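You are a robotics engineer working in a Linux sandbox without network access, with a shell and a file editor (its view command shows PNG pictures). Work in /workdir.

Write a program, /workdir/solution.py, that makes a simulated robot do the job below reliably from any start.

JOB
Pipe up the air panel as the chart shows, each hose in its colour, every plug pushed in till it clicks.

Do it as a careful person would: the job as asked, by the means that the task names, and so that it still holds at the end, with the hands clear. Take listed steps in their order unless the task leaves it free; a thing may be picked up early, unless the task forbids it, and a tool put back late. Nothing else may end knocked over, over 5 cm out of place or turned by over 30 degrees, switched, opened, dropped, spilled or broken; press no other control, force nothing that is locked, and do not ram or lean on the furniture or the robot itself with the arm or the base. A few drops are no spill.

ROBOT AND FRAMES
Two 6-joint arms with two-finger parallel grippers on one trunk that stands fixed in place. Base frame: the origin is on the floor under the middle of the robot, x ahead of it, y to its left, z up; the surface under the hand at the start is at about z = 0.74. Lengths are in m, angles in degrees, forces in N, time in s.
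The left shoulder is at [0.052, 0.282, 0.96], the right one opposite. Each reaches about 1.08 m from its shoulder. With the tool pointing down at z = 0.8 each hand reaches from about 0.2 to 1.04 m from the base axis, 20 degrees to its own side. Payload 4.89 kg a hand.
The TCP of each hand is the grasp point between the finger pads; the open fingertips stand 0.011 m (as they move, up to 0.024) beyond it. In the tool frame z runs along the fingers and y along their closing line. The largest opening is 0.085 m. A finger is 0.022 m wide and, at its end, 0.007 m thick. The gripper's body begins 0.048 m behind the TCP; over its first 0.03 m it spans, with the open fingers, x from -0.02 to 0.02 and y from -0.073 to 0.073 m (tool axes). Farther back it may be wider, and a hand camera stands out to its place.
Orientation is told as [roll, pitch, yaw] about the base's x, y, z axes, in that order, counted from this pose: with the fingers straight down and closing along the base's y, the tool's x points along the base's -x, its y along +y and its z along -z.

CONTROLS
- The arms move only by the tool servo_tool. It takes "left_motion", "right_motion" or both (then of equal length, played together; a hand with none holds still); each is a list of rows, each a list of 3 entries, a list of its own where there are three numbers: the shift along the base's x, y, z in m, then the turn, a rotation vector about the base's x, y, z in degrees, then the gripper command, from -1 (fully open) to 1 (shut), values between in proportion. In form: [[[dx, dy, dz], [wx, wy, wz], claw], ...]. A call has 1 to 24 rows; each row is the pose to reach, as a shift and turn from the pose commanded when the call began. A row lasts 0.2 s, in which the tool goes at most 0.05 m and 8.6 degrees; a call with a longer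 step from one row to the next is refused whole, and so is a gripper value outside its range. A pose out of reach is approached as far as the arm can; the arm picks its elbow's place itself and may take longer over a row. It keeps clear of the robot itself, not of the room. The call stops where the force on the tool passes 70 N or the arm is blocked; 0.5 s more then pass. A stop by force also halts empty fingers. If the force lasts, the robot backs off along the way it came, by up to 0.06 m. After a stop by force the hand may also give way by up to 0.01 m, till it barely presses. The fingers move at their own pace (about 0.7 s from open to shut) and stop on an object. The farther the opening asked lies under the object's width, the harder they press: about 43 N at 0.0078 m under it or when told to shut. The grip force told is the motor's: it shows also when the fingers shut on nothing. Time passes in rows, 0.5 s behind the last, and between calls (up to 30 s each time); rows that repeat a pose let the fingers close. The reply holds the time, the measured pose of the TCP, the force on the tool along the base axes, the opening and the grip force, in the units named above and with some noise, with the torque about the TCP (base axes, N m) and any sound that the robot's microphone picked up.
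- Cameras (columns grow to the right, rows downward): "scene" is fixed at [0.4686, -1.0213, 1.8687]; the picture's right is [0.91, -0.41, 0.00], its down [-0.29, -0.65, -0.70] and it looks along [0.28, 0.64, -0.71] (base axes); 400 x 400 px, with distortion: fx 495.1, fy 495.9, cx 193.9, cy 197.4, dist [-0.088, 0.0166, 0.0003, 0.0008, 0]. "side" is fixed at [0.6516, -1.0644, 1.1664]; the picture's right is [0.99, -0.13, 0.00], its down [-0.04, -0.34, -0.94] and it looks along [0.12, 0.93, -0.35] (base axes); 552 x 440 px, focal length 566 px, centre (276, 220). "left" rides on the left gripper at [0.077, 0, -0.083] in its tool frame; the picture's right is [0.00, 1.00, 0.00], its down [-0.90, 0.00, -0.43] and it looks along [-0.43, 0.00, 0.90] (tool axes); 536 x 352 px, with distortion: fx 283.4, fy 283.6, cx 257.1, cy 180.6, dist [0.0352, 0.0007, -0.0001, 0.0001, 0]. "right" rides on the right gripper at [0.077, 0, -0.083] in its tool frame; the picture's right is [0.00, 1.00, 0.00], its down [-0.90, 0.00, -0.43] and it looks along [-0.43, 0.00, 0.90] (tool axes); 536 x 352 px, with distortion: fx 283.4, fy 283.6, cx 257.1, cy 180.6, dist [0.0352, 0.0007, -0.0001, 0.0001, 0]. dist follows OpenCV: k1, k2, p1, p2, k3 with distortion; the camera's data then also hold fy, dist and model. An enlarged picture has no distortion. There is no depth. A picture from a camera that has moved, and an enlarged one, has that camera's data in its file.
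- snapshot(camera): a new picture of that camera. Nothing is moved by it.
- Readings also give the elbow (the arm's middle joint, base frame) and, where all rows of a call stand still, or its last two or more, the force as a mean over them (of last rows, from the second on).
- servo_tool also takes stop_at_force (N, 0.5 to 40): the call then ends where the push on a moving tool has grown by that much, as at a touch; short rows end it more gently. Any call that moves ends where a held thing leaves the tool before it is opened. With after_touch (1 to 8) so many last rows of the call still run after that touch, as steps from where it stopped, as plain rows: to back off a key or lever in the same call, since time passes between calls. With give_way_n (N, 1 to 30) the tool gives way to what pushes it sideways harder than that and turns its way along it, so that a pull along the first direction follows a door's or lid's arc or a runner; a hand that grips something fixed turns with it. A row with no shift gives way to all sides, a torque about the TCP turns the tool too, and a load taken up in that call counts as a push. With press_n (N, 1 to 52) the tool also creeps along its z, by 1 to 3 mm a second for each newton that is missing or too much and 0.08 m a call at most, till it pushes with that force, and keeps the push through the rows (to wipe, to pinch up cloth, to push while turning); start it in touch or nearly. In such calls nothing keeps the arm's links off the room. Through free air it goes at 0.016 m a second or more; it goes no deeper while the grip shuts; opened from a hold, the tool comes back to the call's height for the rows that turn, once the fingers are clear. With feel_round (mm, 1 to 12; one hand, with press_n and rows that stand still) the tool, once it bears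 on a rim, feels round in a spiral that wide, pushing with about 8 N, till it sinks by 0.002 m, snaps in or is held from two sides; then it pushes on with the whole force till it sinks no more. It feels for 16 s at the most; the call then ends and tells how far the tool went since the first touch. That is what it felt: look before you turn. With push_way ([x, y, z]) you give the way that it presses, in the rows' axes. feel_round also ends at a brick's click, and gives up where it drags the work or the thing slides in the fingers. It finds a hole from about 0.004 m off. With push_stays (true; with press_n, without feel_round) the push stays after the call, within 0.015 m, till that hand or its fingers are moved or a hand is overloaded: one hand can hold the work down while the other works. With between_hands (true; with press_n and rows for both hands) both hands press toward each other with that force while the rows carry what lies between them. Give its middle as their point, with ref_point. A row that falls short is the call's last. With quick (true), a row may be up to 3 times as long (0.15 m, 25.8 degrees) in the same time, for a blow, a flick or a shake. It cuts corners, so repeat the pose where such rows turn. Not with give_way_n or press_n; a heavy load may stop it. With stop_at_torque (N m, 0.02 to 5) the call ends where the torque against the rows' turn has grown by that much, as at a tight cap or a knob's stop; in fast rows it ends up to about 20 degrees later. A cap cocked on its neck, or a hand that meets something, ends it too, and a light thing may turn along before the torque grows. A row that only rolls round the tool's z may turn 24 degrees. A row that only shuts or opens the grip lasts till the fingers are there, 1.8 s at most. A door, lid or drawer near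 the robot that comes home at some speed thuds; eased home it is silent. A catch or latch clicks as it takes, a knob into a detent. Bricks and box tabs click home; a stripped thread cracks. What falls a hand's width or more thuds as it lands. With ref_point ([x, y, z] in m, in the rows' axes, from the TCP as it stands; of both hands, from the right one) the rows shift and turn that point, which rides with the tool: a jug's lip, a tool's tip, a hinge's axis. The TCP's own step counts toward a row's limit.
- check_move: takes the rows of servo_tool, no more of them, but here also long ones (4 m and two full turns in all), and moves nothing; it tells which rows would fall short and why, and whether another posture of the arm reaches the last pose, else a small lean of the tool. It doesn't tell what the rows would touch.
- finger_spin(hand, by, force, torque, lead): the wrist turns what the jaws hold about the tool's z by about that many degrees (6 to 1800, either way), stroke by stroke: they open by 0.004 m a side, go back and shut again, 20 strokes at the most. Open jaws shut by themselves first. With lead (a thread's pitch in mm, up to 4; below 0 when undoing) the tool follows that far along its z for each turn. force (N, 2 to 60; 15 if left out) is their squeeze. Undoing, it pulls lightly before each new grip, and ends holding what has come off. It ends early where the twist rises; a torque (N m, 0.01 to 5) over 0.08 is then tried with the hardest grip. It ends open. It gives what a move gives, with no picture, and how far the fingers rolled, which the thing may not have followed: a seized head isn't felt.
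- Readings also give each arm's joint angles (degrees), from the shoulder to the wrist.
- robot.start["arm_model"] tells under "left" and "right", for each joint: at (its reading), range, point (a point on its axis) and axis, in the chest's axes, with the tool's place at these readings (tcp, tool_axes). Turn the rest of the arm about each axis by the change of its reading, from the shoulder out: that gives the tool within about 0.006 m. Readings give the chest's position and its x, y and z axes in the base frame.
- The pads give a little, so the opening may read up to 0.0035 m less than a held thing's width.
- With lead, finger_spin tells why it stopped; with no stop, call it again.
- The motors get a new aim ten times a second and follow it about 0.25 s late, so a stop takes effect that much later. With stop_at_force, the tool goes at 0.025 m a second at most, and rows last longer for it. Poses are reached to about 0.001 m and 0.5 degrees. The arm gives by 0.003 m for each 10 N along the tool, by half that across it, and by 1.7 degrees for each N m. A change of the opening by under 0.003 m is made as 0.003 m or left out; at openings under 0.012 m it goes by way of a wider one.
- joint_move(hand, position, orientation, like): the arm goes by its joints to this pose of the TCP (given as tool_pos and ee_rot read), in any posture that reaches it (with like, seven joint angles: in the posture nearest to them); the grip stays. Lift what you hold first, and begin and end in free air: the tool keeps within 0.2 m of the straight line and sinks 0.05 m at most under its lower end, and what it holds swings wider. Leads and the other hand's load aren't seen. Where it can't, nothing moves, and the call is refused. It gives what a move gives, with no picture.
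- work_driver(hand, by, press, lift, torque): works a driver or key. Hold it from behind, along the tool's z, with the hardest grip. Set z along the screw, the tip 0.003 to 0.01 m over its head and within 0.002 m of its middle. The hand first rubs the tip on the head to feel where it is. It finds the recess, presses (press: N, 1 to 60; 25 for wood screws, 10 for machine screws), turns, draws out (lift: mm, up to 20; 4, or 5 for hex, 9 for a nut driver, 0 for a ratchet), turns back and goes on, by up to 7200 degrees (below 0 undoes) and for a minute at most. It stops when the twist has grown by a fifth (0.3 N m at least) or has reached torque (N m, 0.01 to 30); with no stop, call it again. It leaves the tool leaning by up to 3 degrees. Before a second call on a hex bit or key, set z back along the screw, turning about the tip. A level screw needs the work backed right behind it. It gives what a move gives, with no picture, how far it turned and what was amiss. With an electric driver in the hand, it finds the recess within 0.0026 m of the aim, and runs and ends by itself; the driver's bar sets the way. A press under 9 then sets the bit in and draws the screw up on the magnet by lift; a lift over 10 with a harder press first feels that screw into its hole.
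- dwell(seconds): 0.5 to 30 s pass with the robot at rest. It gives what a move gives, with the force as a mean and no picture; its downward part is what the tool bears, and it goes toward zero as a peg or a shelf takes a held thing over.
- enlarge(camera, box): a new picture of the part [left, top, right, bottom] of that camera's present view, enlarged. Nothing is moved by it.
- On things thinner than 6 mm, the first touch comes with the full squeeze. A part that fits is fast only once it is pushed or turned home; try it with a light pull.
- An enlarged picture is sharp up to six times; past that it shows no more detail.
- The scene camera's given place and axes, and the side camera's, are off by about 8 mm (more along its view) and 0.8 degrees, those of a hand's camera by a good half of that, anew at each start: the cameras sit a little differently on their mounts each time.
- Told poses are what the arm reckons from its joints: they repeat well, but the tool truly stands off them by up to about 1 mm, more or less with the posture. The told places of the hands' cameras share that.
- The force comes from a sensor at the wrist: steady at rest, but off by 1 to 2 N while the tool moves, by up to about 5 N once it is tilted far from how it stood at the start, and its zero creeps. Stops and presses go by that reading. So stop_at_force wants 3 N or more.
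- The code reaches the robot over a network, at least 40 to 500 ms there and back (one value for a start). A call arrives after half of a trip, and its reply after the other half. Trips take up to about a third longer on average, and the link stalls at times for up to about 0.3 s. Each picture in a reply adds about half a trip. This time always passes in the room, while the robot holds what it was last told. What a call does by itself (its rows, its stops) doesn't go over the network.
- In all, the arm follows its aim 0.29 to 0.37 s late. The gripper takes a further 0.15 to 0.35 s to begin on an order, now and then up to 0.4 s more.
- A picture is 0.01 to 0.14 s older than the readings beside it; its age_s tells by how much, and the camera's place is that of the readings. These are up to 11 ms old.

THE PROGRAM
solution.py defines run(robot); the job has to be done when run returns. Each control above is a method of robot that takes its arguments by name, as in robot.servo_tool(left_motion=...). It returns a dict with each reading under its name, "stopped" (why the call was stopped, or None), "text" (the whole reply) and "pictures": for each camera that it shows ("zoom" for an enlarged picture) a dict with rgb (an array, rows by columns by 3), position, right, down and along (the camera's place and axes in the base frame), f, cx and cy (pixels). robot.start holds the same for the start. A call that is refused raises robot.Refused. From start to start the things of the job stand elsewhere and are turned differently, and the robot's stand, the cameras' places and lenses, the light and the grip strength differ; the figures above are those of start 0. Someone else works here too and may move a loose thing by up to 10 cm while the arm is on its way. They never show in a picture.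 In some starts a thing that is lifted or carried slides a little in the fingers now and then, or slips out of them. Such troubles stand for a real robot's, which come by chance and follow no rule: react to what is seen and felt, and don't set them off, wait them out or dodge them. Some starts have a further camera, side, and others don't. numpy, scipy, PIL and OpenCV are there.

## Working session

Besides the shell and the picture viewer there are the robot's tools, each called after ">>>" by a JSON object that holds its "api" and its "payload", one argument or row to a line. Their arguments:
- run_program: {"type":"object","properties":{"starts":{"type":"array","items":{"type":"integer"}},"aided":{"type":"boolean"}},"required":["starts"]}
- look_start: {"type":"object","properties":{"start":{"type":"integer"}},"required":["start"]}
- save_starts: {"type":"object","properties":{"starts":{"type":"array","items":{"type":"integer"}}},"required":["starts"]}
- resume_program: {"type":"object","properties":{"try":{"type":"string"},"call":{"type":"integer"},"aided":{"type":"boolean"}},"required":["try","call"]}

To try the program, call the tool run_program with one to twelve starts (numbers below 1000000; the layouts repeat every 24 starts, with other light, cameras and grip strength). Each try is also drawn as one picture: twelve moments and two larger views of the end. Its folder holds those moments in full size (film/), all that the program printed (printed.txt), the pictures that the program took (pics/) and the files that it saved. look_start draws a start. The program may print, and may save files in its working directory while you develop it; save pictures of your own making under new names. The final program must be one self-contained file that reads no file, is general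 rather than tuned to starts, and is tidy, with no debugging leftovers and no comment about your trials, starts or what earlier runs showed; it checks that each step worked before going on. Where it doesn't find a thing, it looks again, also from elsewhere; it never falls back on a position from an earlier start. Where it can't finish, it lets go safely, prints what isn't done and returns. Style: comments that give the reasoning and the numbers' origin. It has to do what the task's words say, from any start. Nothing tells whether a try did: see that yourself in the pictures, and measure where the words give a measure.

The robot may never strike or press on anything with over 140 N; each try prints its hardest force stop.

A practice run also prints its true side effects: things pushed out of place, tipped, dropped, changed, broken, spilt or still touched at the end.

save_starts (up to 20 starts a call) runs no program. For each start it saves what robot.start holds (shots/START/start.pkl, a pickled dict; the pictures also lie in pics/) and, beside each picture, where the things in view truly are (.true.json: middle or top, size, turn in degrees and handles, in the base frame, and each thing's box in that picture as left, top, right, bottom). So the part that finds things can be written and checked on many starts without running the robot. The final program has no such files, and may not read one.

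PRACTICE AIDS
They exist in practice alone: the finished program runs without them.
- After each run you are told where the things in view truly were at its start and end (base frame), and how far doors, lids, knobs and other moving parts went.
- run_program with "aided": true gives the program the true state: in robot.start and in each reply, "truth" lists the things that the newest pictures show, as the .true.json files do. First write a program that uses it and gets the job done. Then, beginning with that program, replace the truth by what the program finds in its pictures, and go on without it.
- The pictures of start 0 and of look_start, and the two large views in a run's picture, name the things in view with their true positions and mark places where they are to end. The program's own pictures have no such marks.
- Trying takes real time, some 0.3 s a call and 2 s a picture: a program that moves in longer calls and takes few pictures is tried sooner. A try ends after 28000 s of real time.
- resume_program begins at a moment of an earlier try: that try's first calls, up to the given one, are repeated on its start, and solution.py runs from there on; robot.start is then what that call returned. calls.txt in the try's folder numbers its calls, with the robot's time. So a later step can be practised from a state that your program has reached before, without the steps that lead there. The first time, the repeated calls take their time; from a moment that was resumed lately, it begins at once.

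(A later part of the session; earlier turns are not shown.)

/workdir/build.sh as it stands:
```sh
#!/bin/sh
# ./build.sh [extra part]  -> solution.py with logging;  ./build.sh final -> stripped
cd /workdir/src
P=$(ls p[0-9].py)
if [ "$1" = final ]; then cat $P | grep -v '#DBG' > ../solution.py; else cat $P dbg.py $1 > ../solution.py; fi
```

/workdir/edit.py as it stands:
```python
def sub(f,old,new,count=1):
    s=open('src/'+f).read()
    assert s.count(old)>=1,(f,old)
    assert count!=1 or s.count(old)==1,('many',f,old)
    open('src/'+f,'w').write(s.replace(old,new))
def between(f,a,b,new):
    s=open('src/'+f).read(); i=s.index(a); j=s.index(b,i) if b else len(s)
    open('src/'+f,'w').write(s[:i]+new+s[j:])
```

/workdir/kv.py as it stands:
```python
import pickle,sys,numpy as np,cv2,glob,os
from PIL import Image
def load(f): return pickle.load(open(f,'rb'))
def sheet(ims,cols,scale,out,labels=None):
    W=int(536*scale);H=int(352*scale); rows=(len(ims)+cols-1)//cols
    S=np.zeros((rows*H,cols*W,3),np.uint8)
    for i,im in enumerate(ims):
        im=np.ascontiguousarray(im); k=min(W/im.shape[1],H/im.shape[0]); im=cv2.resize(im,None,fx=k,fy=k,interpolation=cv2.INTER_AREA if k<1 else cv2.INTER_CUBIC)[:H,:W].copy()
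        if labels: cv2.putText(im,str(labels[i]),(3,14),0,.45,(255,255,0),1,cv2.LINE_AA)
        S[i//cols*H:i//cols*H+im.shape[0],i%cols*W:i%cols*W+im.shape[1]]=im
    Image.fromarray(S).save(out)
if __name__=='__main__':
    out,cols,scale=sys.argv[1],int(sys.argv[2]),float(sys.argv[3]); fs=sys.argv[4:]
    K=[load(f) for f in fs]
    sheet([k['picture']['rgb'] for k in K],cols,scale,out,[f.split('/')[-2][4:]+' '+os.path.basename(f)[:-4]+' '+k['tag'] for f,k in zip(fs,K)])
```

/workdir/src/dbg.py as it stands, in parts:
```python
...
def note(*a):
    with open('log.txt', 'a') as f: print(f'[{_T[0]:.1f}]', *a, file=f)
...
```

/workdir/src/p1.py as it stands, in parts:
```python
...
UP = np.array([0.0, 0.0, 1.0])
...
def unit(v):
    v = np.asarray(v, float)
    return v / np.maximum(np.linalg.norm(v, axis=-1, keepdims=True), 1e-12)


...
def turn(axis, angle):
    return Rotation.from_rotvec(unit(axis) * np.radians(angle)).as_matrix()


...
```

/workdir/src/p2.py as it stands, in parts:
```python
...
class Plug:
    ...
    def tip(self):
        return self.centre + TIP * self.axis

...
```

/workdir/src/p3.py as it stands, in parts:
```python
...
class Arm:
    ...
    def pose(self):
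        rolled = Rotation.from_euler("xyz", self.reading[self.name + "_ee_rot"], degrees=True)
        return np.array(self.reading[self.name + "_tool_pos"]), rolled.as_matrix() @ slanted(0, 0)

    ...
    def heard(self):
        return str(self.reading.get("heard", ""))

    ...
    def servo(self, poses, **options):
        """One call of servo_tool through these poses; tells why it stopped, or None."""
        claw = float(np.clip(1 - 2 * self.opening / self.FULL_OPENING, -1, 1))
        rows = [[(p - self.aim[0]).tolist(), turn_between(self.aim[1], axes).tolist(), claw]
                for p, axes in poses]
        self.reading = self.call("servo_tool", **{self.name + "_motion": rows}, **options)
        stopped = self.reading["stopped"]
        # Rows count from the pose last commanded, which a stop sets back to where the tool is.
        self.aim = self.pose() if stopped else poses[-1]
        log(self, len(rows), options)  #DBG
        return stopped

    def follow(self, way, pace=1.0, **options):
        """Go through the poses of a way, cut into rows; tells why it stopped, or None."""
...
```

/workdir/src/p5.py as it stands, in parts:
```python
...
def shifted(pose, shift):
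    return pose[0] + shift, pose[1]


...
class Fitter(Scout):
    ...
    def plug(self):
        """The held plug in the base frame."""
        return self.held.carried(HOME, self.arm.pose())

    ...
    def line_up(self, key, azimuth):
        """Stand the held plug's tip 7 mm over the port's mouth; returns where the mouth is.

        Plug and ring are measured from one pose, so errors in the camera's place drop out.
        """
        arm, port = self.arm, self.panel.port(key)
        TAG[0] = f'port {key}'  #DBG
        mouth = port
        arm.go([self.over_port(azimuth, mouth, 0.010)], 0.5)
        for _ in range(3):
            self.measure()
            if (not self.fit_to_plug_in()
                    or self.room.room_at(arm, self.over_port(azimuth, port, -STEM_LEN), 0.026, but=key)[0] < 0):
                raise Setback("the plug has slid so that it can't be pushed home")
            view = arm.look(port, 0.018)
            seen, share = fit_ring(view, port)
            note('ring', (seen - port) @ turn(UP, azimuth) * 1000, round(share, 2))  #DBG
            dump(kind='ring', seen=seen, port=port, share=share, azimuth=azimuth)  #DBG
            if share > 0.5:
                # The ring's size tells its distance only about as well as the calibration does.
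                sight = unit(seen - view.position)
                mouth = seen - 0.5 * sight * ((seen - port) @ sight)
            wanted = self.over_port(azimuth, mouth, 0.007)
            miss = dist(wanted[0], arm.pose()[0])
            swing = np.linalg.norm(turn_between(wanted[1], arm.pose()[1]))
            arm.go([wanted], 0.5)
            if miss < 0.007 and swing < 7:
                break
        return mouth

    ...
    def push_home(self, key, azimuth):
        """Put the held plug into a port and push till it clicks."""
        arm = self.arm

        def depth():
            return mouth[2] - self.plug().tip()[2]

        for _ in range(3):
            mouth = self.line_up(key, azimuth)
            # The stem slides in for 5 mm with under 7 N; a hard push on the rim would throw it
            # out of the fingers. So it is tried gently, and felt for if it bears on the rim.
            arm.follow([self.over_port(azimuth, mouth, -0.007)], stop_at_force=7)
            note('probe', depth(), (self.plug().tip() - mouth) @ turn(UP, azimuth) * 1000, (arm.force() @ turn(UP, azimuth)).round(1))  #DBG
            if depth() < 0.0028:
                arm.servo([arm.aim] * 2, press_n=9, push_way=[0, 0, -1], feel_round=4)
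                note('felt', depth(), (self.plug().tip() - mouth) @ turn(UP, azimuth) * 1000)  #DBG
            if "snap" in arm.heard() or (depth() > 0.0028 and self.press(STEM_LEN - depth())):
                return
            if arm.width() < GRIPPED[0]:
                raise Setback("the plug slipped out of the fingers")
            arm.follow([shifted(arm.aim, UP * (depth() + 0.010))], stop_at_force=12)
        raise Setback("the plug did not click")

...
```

```bash
cd /workdir && cat ev.py | head -60; for d in runs/013_*; do grep -h "pic k.* port\|probe\|felt\|push 34" $d/log.txt | awk -v d=${d#runs/013_} '/pic/{p=$5 $6} /probe/{printf "\n%s %s %s", d, p, $0} /felt/{printf "  ||%s", $0} /push 34/{printf " PUSH34"}' ; done | sed -E 's/\[[0-9.]+\] (probe|felt) (-?[0-9]\.[0-9]{4})[0-9e-]*/\1 \2/g' | grep felt | cut -c1-170
```

```text
import sys,glob,pickle,numpy as np
from solution import *
from kv import *
def dumps(d):
    out=[]
    with open(f'runs/{d}/dump.pkl','rb') as f:
        while True:
            try: out.append(pickle.load(f))
            except EOFError: return out
def true_plug(k,colour,c):
    T=[t for t in k['truth'] or [] if t['name']==colour+' plug']
    return min(T,key=lambda t:dist(t['centre'],c)) if T else None
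def draw(v,p,k=1,held=True,im=None):
    im=cv2.resize(v.rgb,None,fx=k,fy=k,interpolation=cv2.INTER_CUBIC) if im is None else im
    for a,b in v.project(p.at(p.edges(v.position,held))): cv2.line(im,tuple((((a+.5)*k-.5)*16).astype(int)),tuple((((b+.5)*k-.5)*16).astype(int)),(255,0,255),1,cv2.LINE_AA,4)
    return im
if __name__=='__main__':
  ims=[];lab=[]
  for d in sys.argv[1:]:
    for e in dumps(d):
        if e['kind']=='measure':
            k=load(f"runs/{d}/k{e['n']:03d}.pkl"); p=Plug(*e['plug']); c=p.centre+.006*p.axis; t=true_plug(k,p.colour,c)
            if t is None or dist(t['centre'],c)>.02: continue
            v=View(k['picture'],k['fix']); er=(c-t['centre'])@p.axes*1000; tl=angle_between(p.axis,-UP); tt=t['tilt']
            tl=min(tl,180-tl)
            bad=np.linalg.norm(er)>2.2 or abs(tl-tt)>4
            print(d[4:],e['n'],k['tag'][:4],round(e['share'],2),er.round(1),round(tl),tt,k['width'],'BAD' if bad else '')
            if bad: ims.append(draw(v,p)); lab.append(f"{d[4:]} {e['n']}")
  sheet(ims[:12],4,.8,'tmp/m.png',lab)
start1 (-1,'P') probe 0.0006 [ 0.4772 -0.4464 -0.6816] [ 0.1 -0.7  0.5]  ||felt 0.0067 [-2.6032  0.3747 -6.713 ] PUSH34
start1 (1,'P') probe -1.1031 [ 0.8454 -0.1678  0.0011] [-2.1 -0.2  1.3]  ||felt 0.0069 [-1.0939  0.4994 -6.9859]
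start1 (1,'AIR') probe -0.0004 [0.9264 0.0518 0.4273] [-2.1 -0.6  1.2]  ||felt 0.0052 [-3.      0.5397 -5.2873] PUSH34
start1 (1,'A') probe 0.0009 [-0.316   0.1177 -0.9078] [-3.9 -0.   0.4]  ||felt 0.0071 [-0.0716 -0.2966 -7.1328]
start10 (1,'OUT') probe 0.0006 [-0.3295  0.0327 -0.6674] [0.8 2.  0.4]  ||felt 0.0097 [ 1.0793 -1.5392 -9.7681]
start10 (1,'IN') probe 0.0009 [ 0.6319  0.2271 -0.9299] [-0.1  1.5  0.6]  ||felt 0.0082 [-0.238   0.785  -8.2909] PUSH34
start11 (-1,'P') probe 0.0002 [-0.0247  0.1874 -0.2425] [ 0.6 -1.5  2.5]  ||felt 0.0071 [-0.6814 -0.67   -7.1023]
start11 (-1,'AIR') probe -4.2377 [ 0.1109 -0.3474  0.0424] [ 1.1 -2.6  4.8]  ||felt 0.0060 [-2.5135  0.177  -6.0079] PUSH34
start11 (1,'A') probe 0.0009 [ 0.0911 -0.4334 -0.9258] [-1.5 -1.7 -2.9]  ||felt 0.0078 [-0.3766 -0.1835 -7.8847]
start11 (1,'B') probe 0.0012 [ 0.0413  0.029  -1.2654] [-1.9 -1.  -2.6]  ||felt 0.0090 [ 1.0554  1.114  -9.0398]
start12 (-1,'P') probe 0.0014 [-0.6122  0.2523 -1.4006] [0.3 1.3 1.4]  ||felt 0.0075 [-0.9554 -0.465  -7.5466]
start12 (-1,'A') probe 0.0002 [ 0.6     0.0581 -0.2519] [0.  1.5 1.1]  ||felt 0.0064 [ 1.2476  2.0406 -6.4408] PUSH34
start12 (-1,'OUT') probe 0.0004 [-0.366   0.3288 -0.4928] [-0.8  0.2 -2.7]  ||felt 0.0080 [-0.8043  0.3    -8.0243]
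start12 (-1,'B') probe -0.0007 [0.707  0.5061 0.7931] [-0.1  1.1  1.8]  ||felt 0.0061 [-0.2023 -0.3256 -6.1971]
start12 (1,'P') probe -0.0001 [ 0.3598 -0.8992  0.1324] [-0.3 -0.4  0.2]  ||felt 0.0066 [-0.4989  0.1968 -6.6531]
start12 (1,'AIR') probe -0.0002 [ 0.3112 -0.0966  0.2483] [ 0.2 -0.3  1.5]  ||felt 0.0065 [-0.7096  0.4382 -6.5639]
start12 (1,'A') probe 0.0009 [-0.892   0.3505 -0.9143] [-0.3  0.   0.4]  ||felt 0.0072 [ 0.2686 -0.2355 -7.2564]
start12 (1,'B') probe 0.0002 [-0.5257  0.1001 -0.2282] [-0.1 -0.4 -0.1]  ||felt 0.0068 [ 0.0203  0.1558 -6.89  ]
start13 (-1,'P') probe 0.0003 [-0.1336  0.1351 -0.308 ] [ 1.1 -1.4 -0.1]  ||felt 0.0071 [ 0.3588  0.7794 -7.1127]
start13 (-1,'AIR') probe 7.4960 [-0.3881 -0.0331 -0.075 ] [ 0.9 -0.7 -0.4]  ||felt 0.0064 [-0.2701  0.5671 -6.4938]
start13 (-1,'OUT') probe 0.0013 [-0.2362 -0.0747 -1.3086] [-1.3  2.5  2.7]  ||felt 0.0082 [ 0.8257 -0.0216 -8.2484]
start13 (-1,'B') probe 0.0006 [ 0.3866 -0.4347 -0.6772] [ 0.4 -1.5 -0.2]  ||felt 0.0066 [ 0.6516 -0.4917 -6.6951]
start13 (1,'P') probe 0.0003 [-0.4984 -0.5282 -0.3608] [-1.6 -2.1  1. ]  ||felt 0.0085 [-2.0467  0.5958 -8.5391] PUSH34
start13 (1,'AIR') probe -0.0008 [ 0.5176 -0.2399  0.8844] [-0.6 -1.7  1.7]  ||felt 0.0063 [-2.4849 -0.4461 -6.3994]
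start13 (1,'OUT') probe 0.0008 [-0.7884 -0.1038 -0.8192] [-0.9 -2.9 -0.8]  ||felt 0.0067 [-0.5263 -0.1965 -6.7477]
start13 (1,'B') probe -0.0009 [0.5716 0.5215 0.9165] [-2.4 -1.8  0.6]  ||felt 0.0083 [-4.0996 -1.9831 -8.3413] PUSH34
start14 (-1,'OUT') probe 0.0017 [-0.1494  0.0455 -1.7204] [-0.5  1.5 -0.5]  ||felt 0.0075 [-0.1413 -0.5981 -7.5429]
start14 (-1,'IN') probe 0.0012 [-0.391  -0.1929 -1.2229] [-0.5  1.3  0.2]  ||felt 0.0085 [ 0.6795  0.2642 -8.5147]
start14 (1,'OUT') probe 0.0013 [-0.326   0.2941 -1.3092] [-1.3  0.3  1.3]  ||felt 0.0074 [-0.9971 -0.8508 -7.4051]
start4 (-1,'A') probe 0.0007 [-0.4194 -0.3335 -0.7233] [-0.5 -0.7  1.3]  ||felt 0.0066 [ 0.8784 -0.2426 -6.6145]
start4 (-1,'B') probe 0.0003 [ 0.1291  0.8992 -0.3138] [ 1.1 -1.   1. ]  ||felt 0.0072 [ 0.519  -0.379  -7.2146]
start4 (-1,'IN') probe 0.0012 [-0.0161  0.1211 -1.2384] [-1.2 -0.4  0.2]  ||felt 0.0078 [ 2.6477 -0.3357 -7.8451] PUSH34
start4 (1,'P') probe 0.0010 [ 0.243  -0.1416 -1.0569] [ 1.  -2.2 -0.1]  ||felt 0.0076 [ 3.0977 -1.9731 -7.6249] PUSH34
start4 (1,'P') probe 0.0003 [ 0.9321 -0.0867 -0.3198] [ 0.7 -1.2  0. ]  ||felt 0.0064 [-0.1234  0.0841 -6.4663]
start4 (1,'AIR') probe 0.0009 [-0.3731  0.4469 -0.9271] [-0.3 -0.9 -0.7]  ||felt 0.0069 [ 2.0622  0.2237 -6.9671]
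start4 (1,'B') probe 0.0001 [ 0.2526 -0.0917 -0.1664] [ 1.8 -1.6  0.6]  ||felt 0.0068 [-1.9348 -0.8387 -6.8774] PUSH34
start6 (-1,'AIR') probe 0.0002 [-0.2889 -0.1155 -0.2657] [0.3 2.1 0.7]  ||felt 0.0077 [ 0.4966  0.1503 -7.7113]
start6 (-1,'A') probe 0.0023 [-0.7627  0.1222 -2.3125] [0.6 0.4 1.8]  ||felt 0.0071 [ 0.1074 -0.2604 -7.1534]
start6 (-1,'IN') probe -0.0006 [ 0.4401 -0.4364  0.6139] [-2.  -2.4  3. ]  ||felt 0.0066 [-2.5064  0.3348 -6.6593] PUSH34
start6 (-1,'IN') probe 0.0009 [-0.7622  0.0825 -0.9395] [-2.7 -1.8  1.7]  ||felt 0.0069 [-0.1431  0.2175 -6.939 ]
start7 (1,'P') probe 0.0005 [ 0.523  -0.7735 -0.5896] [ 1.2 -0.7  1.2]  ||felt 0.0086 [-1.4355 -1.5744 -8.6626]
start7 (1,'AIR') probe -0.0008 [ 0.1955 -0.6634  0.8478] [ 1.1 -1.7  2.1]  ||felt 0.0061 [-2.5708  0.5269 -6.1419]
start7 (1,'A') probe 0.0008 [ 0.1281  0.1813 -0.8907] [ 0.8 -0.4  1.2]  ||felt 0.0069 [-2.6954  0.5932 -6.9038] PUSH34
start7 (1,'OUT') probe 0.0013 [-0.6102 -0.0438 -1.3985] [ 0.  -1.  -0.1]  ||felt 0.0086 [-0.2057  0.0002 -8.6738] PUSH34
start8 (-1,'P') probe -0.0004 [ 0.3095 -0.4054  0.4731] [-0.5  1.3  1.9]  ||felt 0.0077 [-2.108  -0.0145 -7.7424] PUSH34
start8 (-1,'AIR') probe -0.0008 [ 0.4694 -0.7768  0.8033] [-2.2  0.3  3. ]  ||felt 0.0060 [-1.485   0.1089 -6.0616]
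start8 (-1,'A') probe 0.0006 [-0.2021  0.277  -0.6961] [0.1 1.1 1.9]  ||felt 0.0085 [-3.5845 -1.3584 -8.5975] PUSH34
start8 (1,'AIR') probe -0.0004 [ 0.3826 -0.4444  0.4173] [ 1.5 -1.3  2.4]  ||felt 0.0076 [-2.2226  0.2891 -7.6324] PUSH34
start8 (1,'OUT') probe 0.0012 [-0.1428 -0.0997 -1.2157] [1.5 1.  1. ]  ||felt 0.0089 [ 1.0375  0.3559 -8.9319] PUSH34
start9 (-1,'P') probe 0.0013 [-0.1942  0.0732 -1.3447] [ 0.4  1.6 -0.2]  ||felt 0.0078 [ 0.5274  0.4473 -7.809 ]
start9 (-1,'AIR') probe 0.0003 [-0.6513  0.1724 -0.3984] [-0.2  2.  -0.3]  ||felt 0.0067 [-0.0278  0.2381 -6.753 ]
start9 (-1,'A') probe 0.0011 [ 0.4727  0.3213 -1.1995] [0.7 1.3 0.4]  ||felt 0.0072 [ 0.6144 -0.5871 -7.291 ]
start9 (-1,'OUT') probe 0.0014 [-0.1892  0.3368 -1.4672] [0.9 0.6 0.7]  ||felt 0.0068 [-0.4624  1.0612 -6.8153]
start9 (1,'B') probe 0.0004 [ 0.2064  1.254  -0.4735] [ 1.7 -1.   2.2]  ||felt 0.0072 [ 0.3684 -0.9226 -7.2318]
```

```bash
cd /workdir && for s in 4 6 13; do grep -B6 -A2 "push 34" runs/013_start$s/log.txt | cut -c1-220 | sed -E 's/q=\[[^]]*\]//' | head -42; echo ======; done
```

```text
[344.5] probe 0.0012384444405583173 [-0.0161  0.1211 -1.2384] [-1.2 -0.4  0.2]
[355.2]    r n=2 {'press_n': 9, 'push_way': [0, 0, -1], 'feel_round': 4} p=[0.7711, -0.3488, 0.8202]  F=[0.7, -1.8, 7.0] w=0.0151  stopped in row 2 (right hand): it sank and bears again, or 
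[355.2] felt 0.007845148707983696 [ 2.6477 -0.3357 -7.8451]
[356.7]    r n=1 {'stop_at_force': 22} p=[0.7713, -0.3497, 0.8194]  F=[0.0, -0.8, 1.5] w=0.0151  stopped in row 1 (right hand): the force on the tool changed by as much as was asked; the com
[356.7] push 22 -0.008944938327359826  0.0151 26.1
[357.8]    r n=1 {'stop_at_force': 34} p=[0.7716, -0.3498, 0.8194]  F=[-5.3, -2.1, 14.8] w=0.0151  
[357.8] push 34 -0.00887396910323119  0.0151 25.8
[359.4]    r n=1 {'stop_at_force': 12} p=[0.7715, -0.3492, 0.8319]  F=[0.6, -1.1, -0.8] w=0.0151  
[360.4]    r n=1  p=[0.7705, -0.3501, 0.8389]  F=[0.7, -1.1, -0.6] w=0.0151  
--
[450.6] probe 0.001056930248707011 [ 0.243  -0.1416 -1.0569] [ 1.  -2.2 -0.1]
[462.2]    l n=2 {'press_n': 9, 'push_way': [0, 0, -1], 'feel_round': 4} p=[0.6484, -0.0426, 0.8247]  F=[-0.7, -2.5, 7.2] w=0.0144  stopped in row 2 (left hand): it sank and bears again, or i
[462.2] felt 0.007624876425575411 [ 3.0977 -1.9731 -7.6249]
[463.5]    l n=1 {'stop_at_force': 22} p=[0.6477, -0.0424, 0.8242]  F=[-2.1, 1.6, 18.6] w=0.0144  
[463.5] push 22 -0.008477710827446812  0.0144 25.6
[464.6]    l n=1 {'stop_at_force': 34} p=[0.648, -0.0423, 0.8213]  F=[-2.8, 2.3, 25.0] w=0.014  
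[464.6] push 34 -0.011231314972561864  0.014 25.7
[466.4]    l n=1 {'stop_at_force': 12} p=[0.6479, -0.0425, 0.8201]  F=[-2.1, -1.1, -1.4] w=0.013  stopped in row 1 (left hand): the force on the tool changed by as much as was asked; the comm
[467.5]    l n=1  p=[0.6464, -0.0414, 0.844]  F=[0.1, -0.8, -0.1] w=0.013  
--
[763.3] probe 0.00016640460139272228 [ 0.2526 -0.0917 -0.1664] [ 1.8 -1.6  0.6]
[770.8]    l n=2 {'press_n': 9, 'push_way': [0, 0, -1], 'feel_round': 4} p=[0.6413, 0.0451, 0.8194]  F=[0.3, -3.4, 6.9] w=0.0133  stopped in row 2 (left hand): it sank and bears again, or is 
[770.8] felt 0.006877415596374892 [-1.9348 -0.8387 -6.8774]
[772.1]    l n=1 {'stop_at_force': 22} p=[0.6408, 0.0451, 0.8167]  F=[-0.2, -0.4, 14.1] w=0.013  
[772.1] push 22 -0.009202206451462476  0.013 25.7
[773.2]    l n=1 {'stop_at_force': 34} p=[0.6408, 0.0451, 0.8125]  F=[-0.1, -2.7, 17.5] w=0.013 snap 
[773.2] push 34 -0.013314735157780984 snap 0.013 25.7
[775.1]    l n=1  p=[0.6408, 0.045, 0.8125]  F=[1.2, -1.6, 0.1] w=0.0259  
[776.5]    l n=3  p=[0.5908, 0.0491, 0.8555]  F=[1.0, -1.5, -0.4] w=0.0259  
======
[374.5] probe -0.0006139088902578083 [ 0.4401 -0.4364  0.6139] [-2.  -2.4  3. ]
[381.6]    r n=2 {'press_n': 9, 'push_way': [0, 0, -1], 'feel_round': 4} p=[0.8207, -0.3001, 0.825]  F=[1.4, -2.1, 9.3] w=0.0128  stopped in row 2 (right hand): it sank and bears again, or i
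[381.6] felt 0.0066593464181773365 [-2.5064  0.3348 -6.6593]
[383.4]    r n=1 {'stop_at_force': 22} p=[0.8206, -0.3001, 0.8239]  F=[2.8, -0.9, 5.9] w=0.0128  stopped in row 1 (right hand): the force on the tool changed by as much as was asked; the com
[383.4] push 22 -0.008205614110436583  0.0128 38.7
[384.7]    r n=1 {'stop_at_force': 34} p=[0.8205, -0.3002, 0.8238]  F=[-0.7, -1.5, 18.6] w=0.0128  
[384.7] push 34 -0.008245950935257769  0.0128 38.9
[386.4]    r n=1 {'stop_at_force': 12} p=[0.8203, -0.2997, 0.8347]  F=[2.4, -2.4, 1.7] w=0.0128  
[387.6]    r n=1  p=[0.821, -0.2956, 0.8417]  F=[2.2, -2.2, 1.4] w=0.0128  
======
[420.5] probe 0.0003608167068142043 [-0.4984 -0.5282 -0.3608] [-1.6 -2.1  1. ]
[438.1]    l n=2 {'press_n': 9, 'push_way': [0, 0, -1], 'feel_round': 4} p=[0.6445, 0.0066, 0.8237]  F=[-1.5, -1.8, 8.3] w=0.0128  
[438.1] felt 0.00853911139526764 [-2.0467  0.5958 -8.5391]
[439.2]    l n=1 {'stop_at_force': 22} p=[0.6443, 0.0064, 0.8225]  F=[-1.0, 7.5, 25.6] w=0.0132  
[439.2] push 22 -0.010048941003037055  0.0132 32.4
[440.2]    l n=1 {'stop_at_force': 34} p=[0.6451, 0.0064, 0.8177]  F=[1.4, 7.5, 26.9] w=0.0132 snap 
[440.2] push 34 -0.014747622522436728 snap 0.0132 33.0
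[442.0]    l n=1  p=[0.6452, 0.0066, 0.8178]  F=[-2.0, -2.1, 1.2] w=0.026  
[443.4]    l n=3  p=[0.6006, 0.003, 0.8665]  F=[-1.5, -2.1, 0.4] w=0.026  
--
[645.7] probe -0.0009164912803736325 [0.5716 0.5215 0.9165] [-2.4 -1.8  0.6]
[658.1]    l n=2 {'press_n': 9, 'push_way': [0, 0, -1], 'feel_round': 4} p=[0.6424, 0.0933, 0.8246]  F=[-2.1, -1.2, 8.0] w=0.0128  stopped in row 2 (left hand): it sank and bears again, or is
[658.1] felt 0.008341257231182286 [-4.0996 -1.9831 -8.3413]
[659.3]    l n=1 {'stop_at_force': 22} p=[0.6421, 0.0933, 0.8233]  F=[-3.8, 0.4, 18.0] w=0.0128  
[659.3] push 22 -0.010485005967302903  0.0128 32.8
[660.2]    l n=1 {'stop_at_force': 34} p=[0.643, 0.0932, 0.8186]  F=[-1.8, -0.1, 21.0] w=0.0128 snap 
[660.2] push 34 -0.01507466714024825 snap 0.0128 32.7
[662.0]    l n=1  p=[0.6429, 0.0932, 0.8186]  F=[-2.3, -1.4, 1.3] w=0.026  
[663.4]    l n=3  p=[0.5995, 0.0943, 0.8708]  F=[-2.4, -1.2, 0.0] w=0.026  
======
```

```bash
cd /workdir && cat > e.py <<'E'
from edit import *
sub('p3.py','''        # Rows count from the pose last commanded, which a stop sets back to where the tool is.
        self.aim = self.pose() if stopped else poses[-1]''','''        # Rows count from the pose last commanded, which a stop or a press sets to where the tool is.
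        self.aim = self.pose() if stopped or "press_n" in options else poses[-1]''')
sub('p5.py','''        for _ in range(3):
            mouth = self.line_up(key, azimuth)''','''        for spiral in (2, 3, 4):
            mouth = self.line_up(key, azimuth)''')
sub('p5.py','''push_way=[0, 0, -1], feel_round=4)
                note('felt', depth(), (self.plug().tip() - mouth) @ turn(UP, azimuth) * 1000)  #DBG
''','''push_way=[0, 0, -1], feel_round=spiral)
                note('felt', depth(), (self.plug().tip() - mouth) @ turn(UP, azimuth) * 1000)  #DBG
                # The spiral may go on with the tip already caught, which cants the plug so that
                # it jams. The aim is true to a millimetre, so any more drift is taken back.
                drift = (self.plug().tip() - mouth) * [1, 1, 0]
                if "snap" not in arm.heard() and np.linalg.norm(drift) > 0.0012:
                    arm.follow([shifted(arm.aim, 0.0006 * unit(drift) - drift)])
''')
E
python3 e.py && ./build.sh && python3 -c "import solution"
```

```text
(no output)
```

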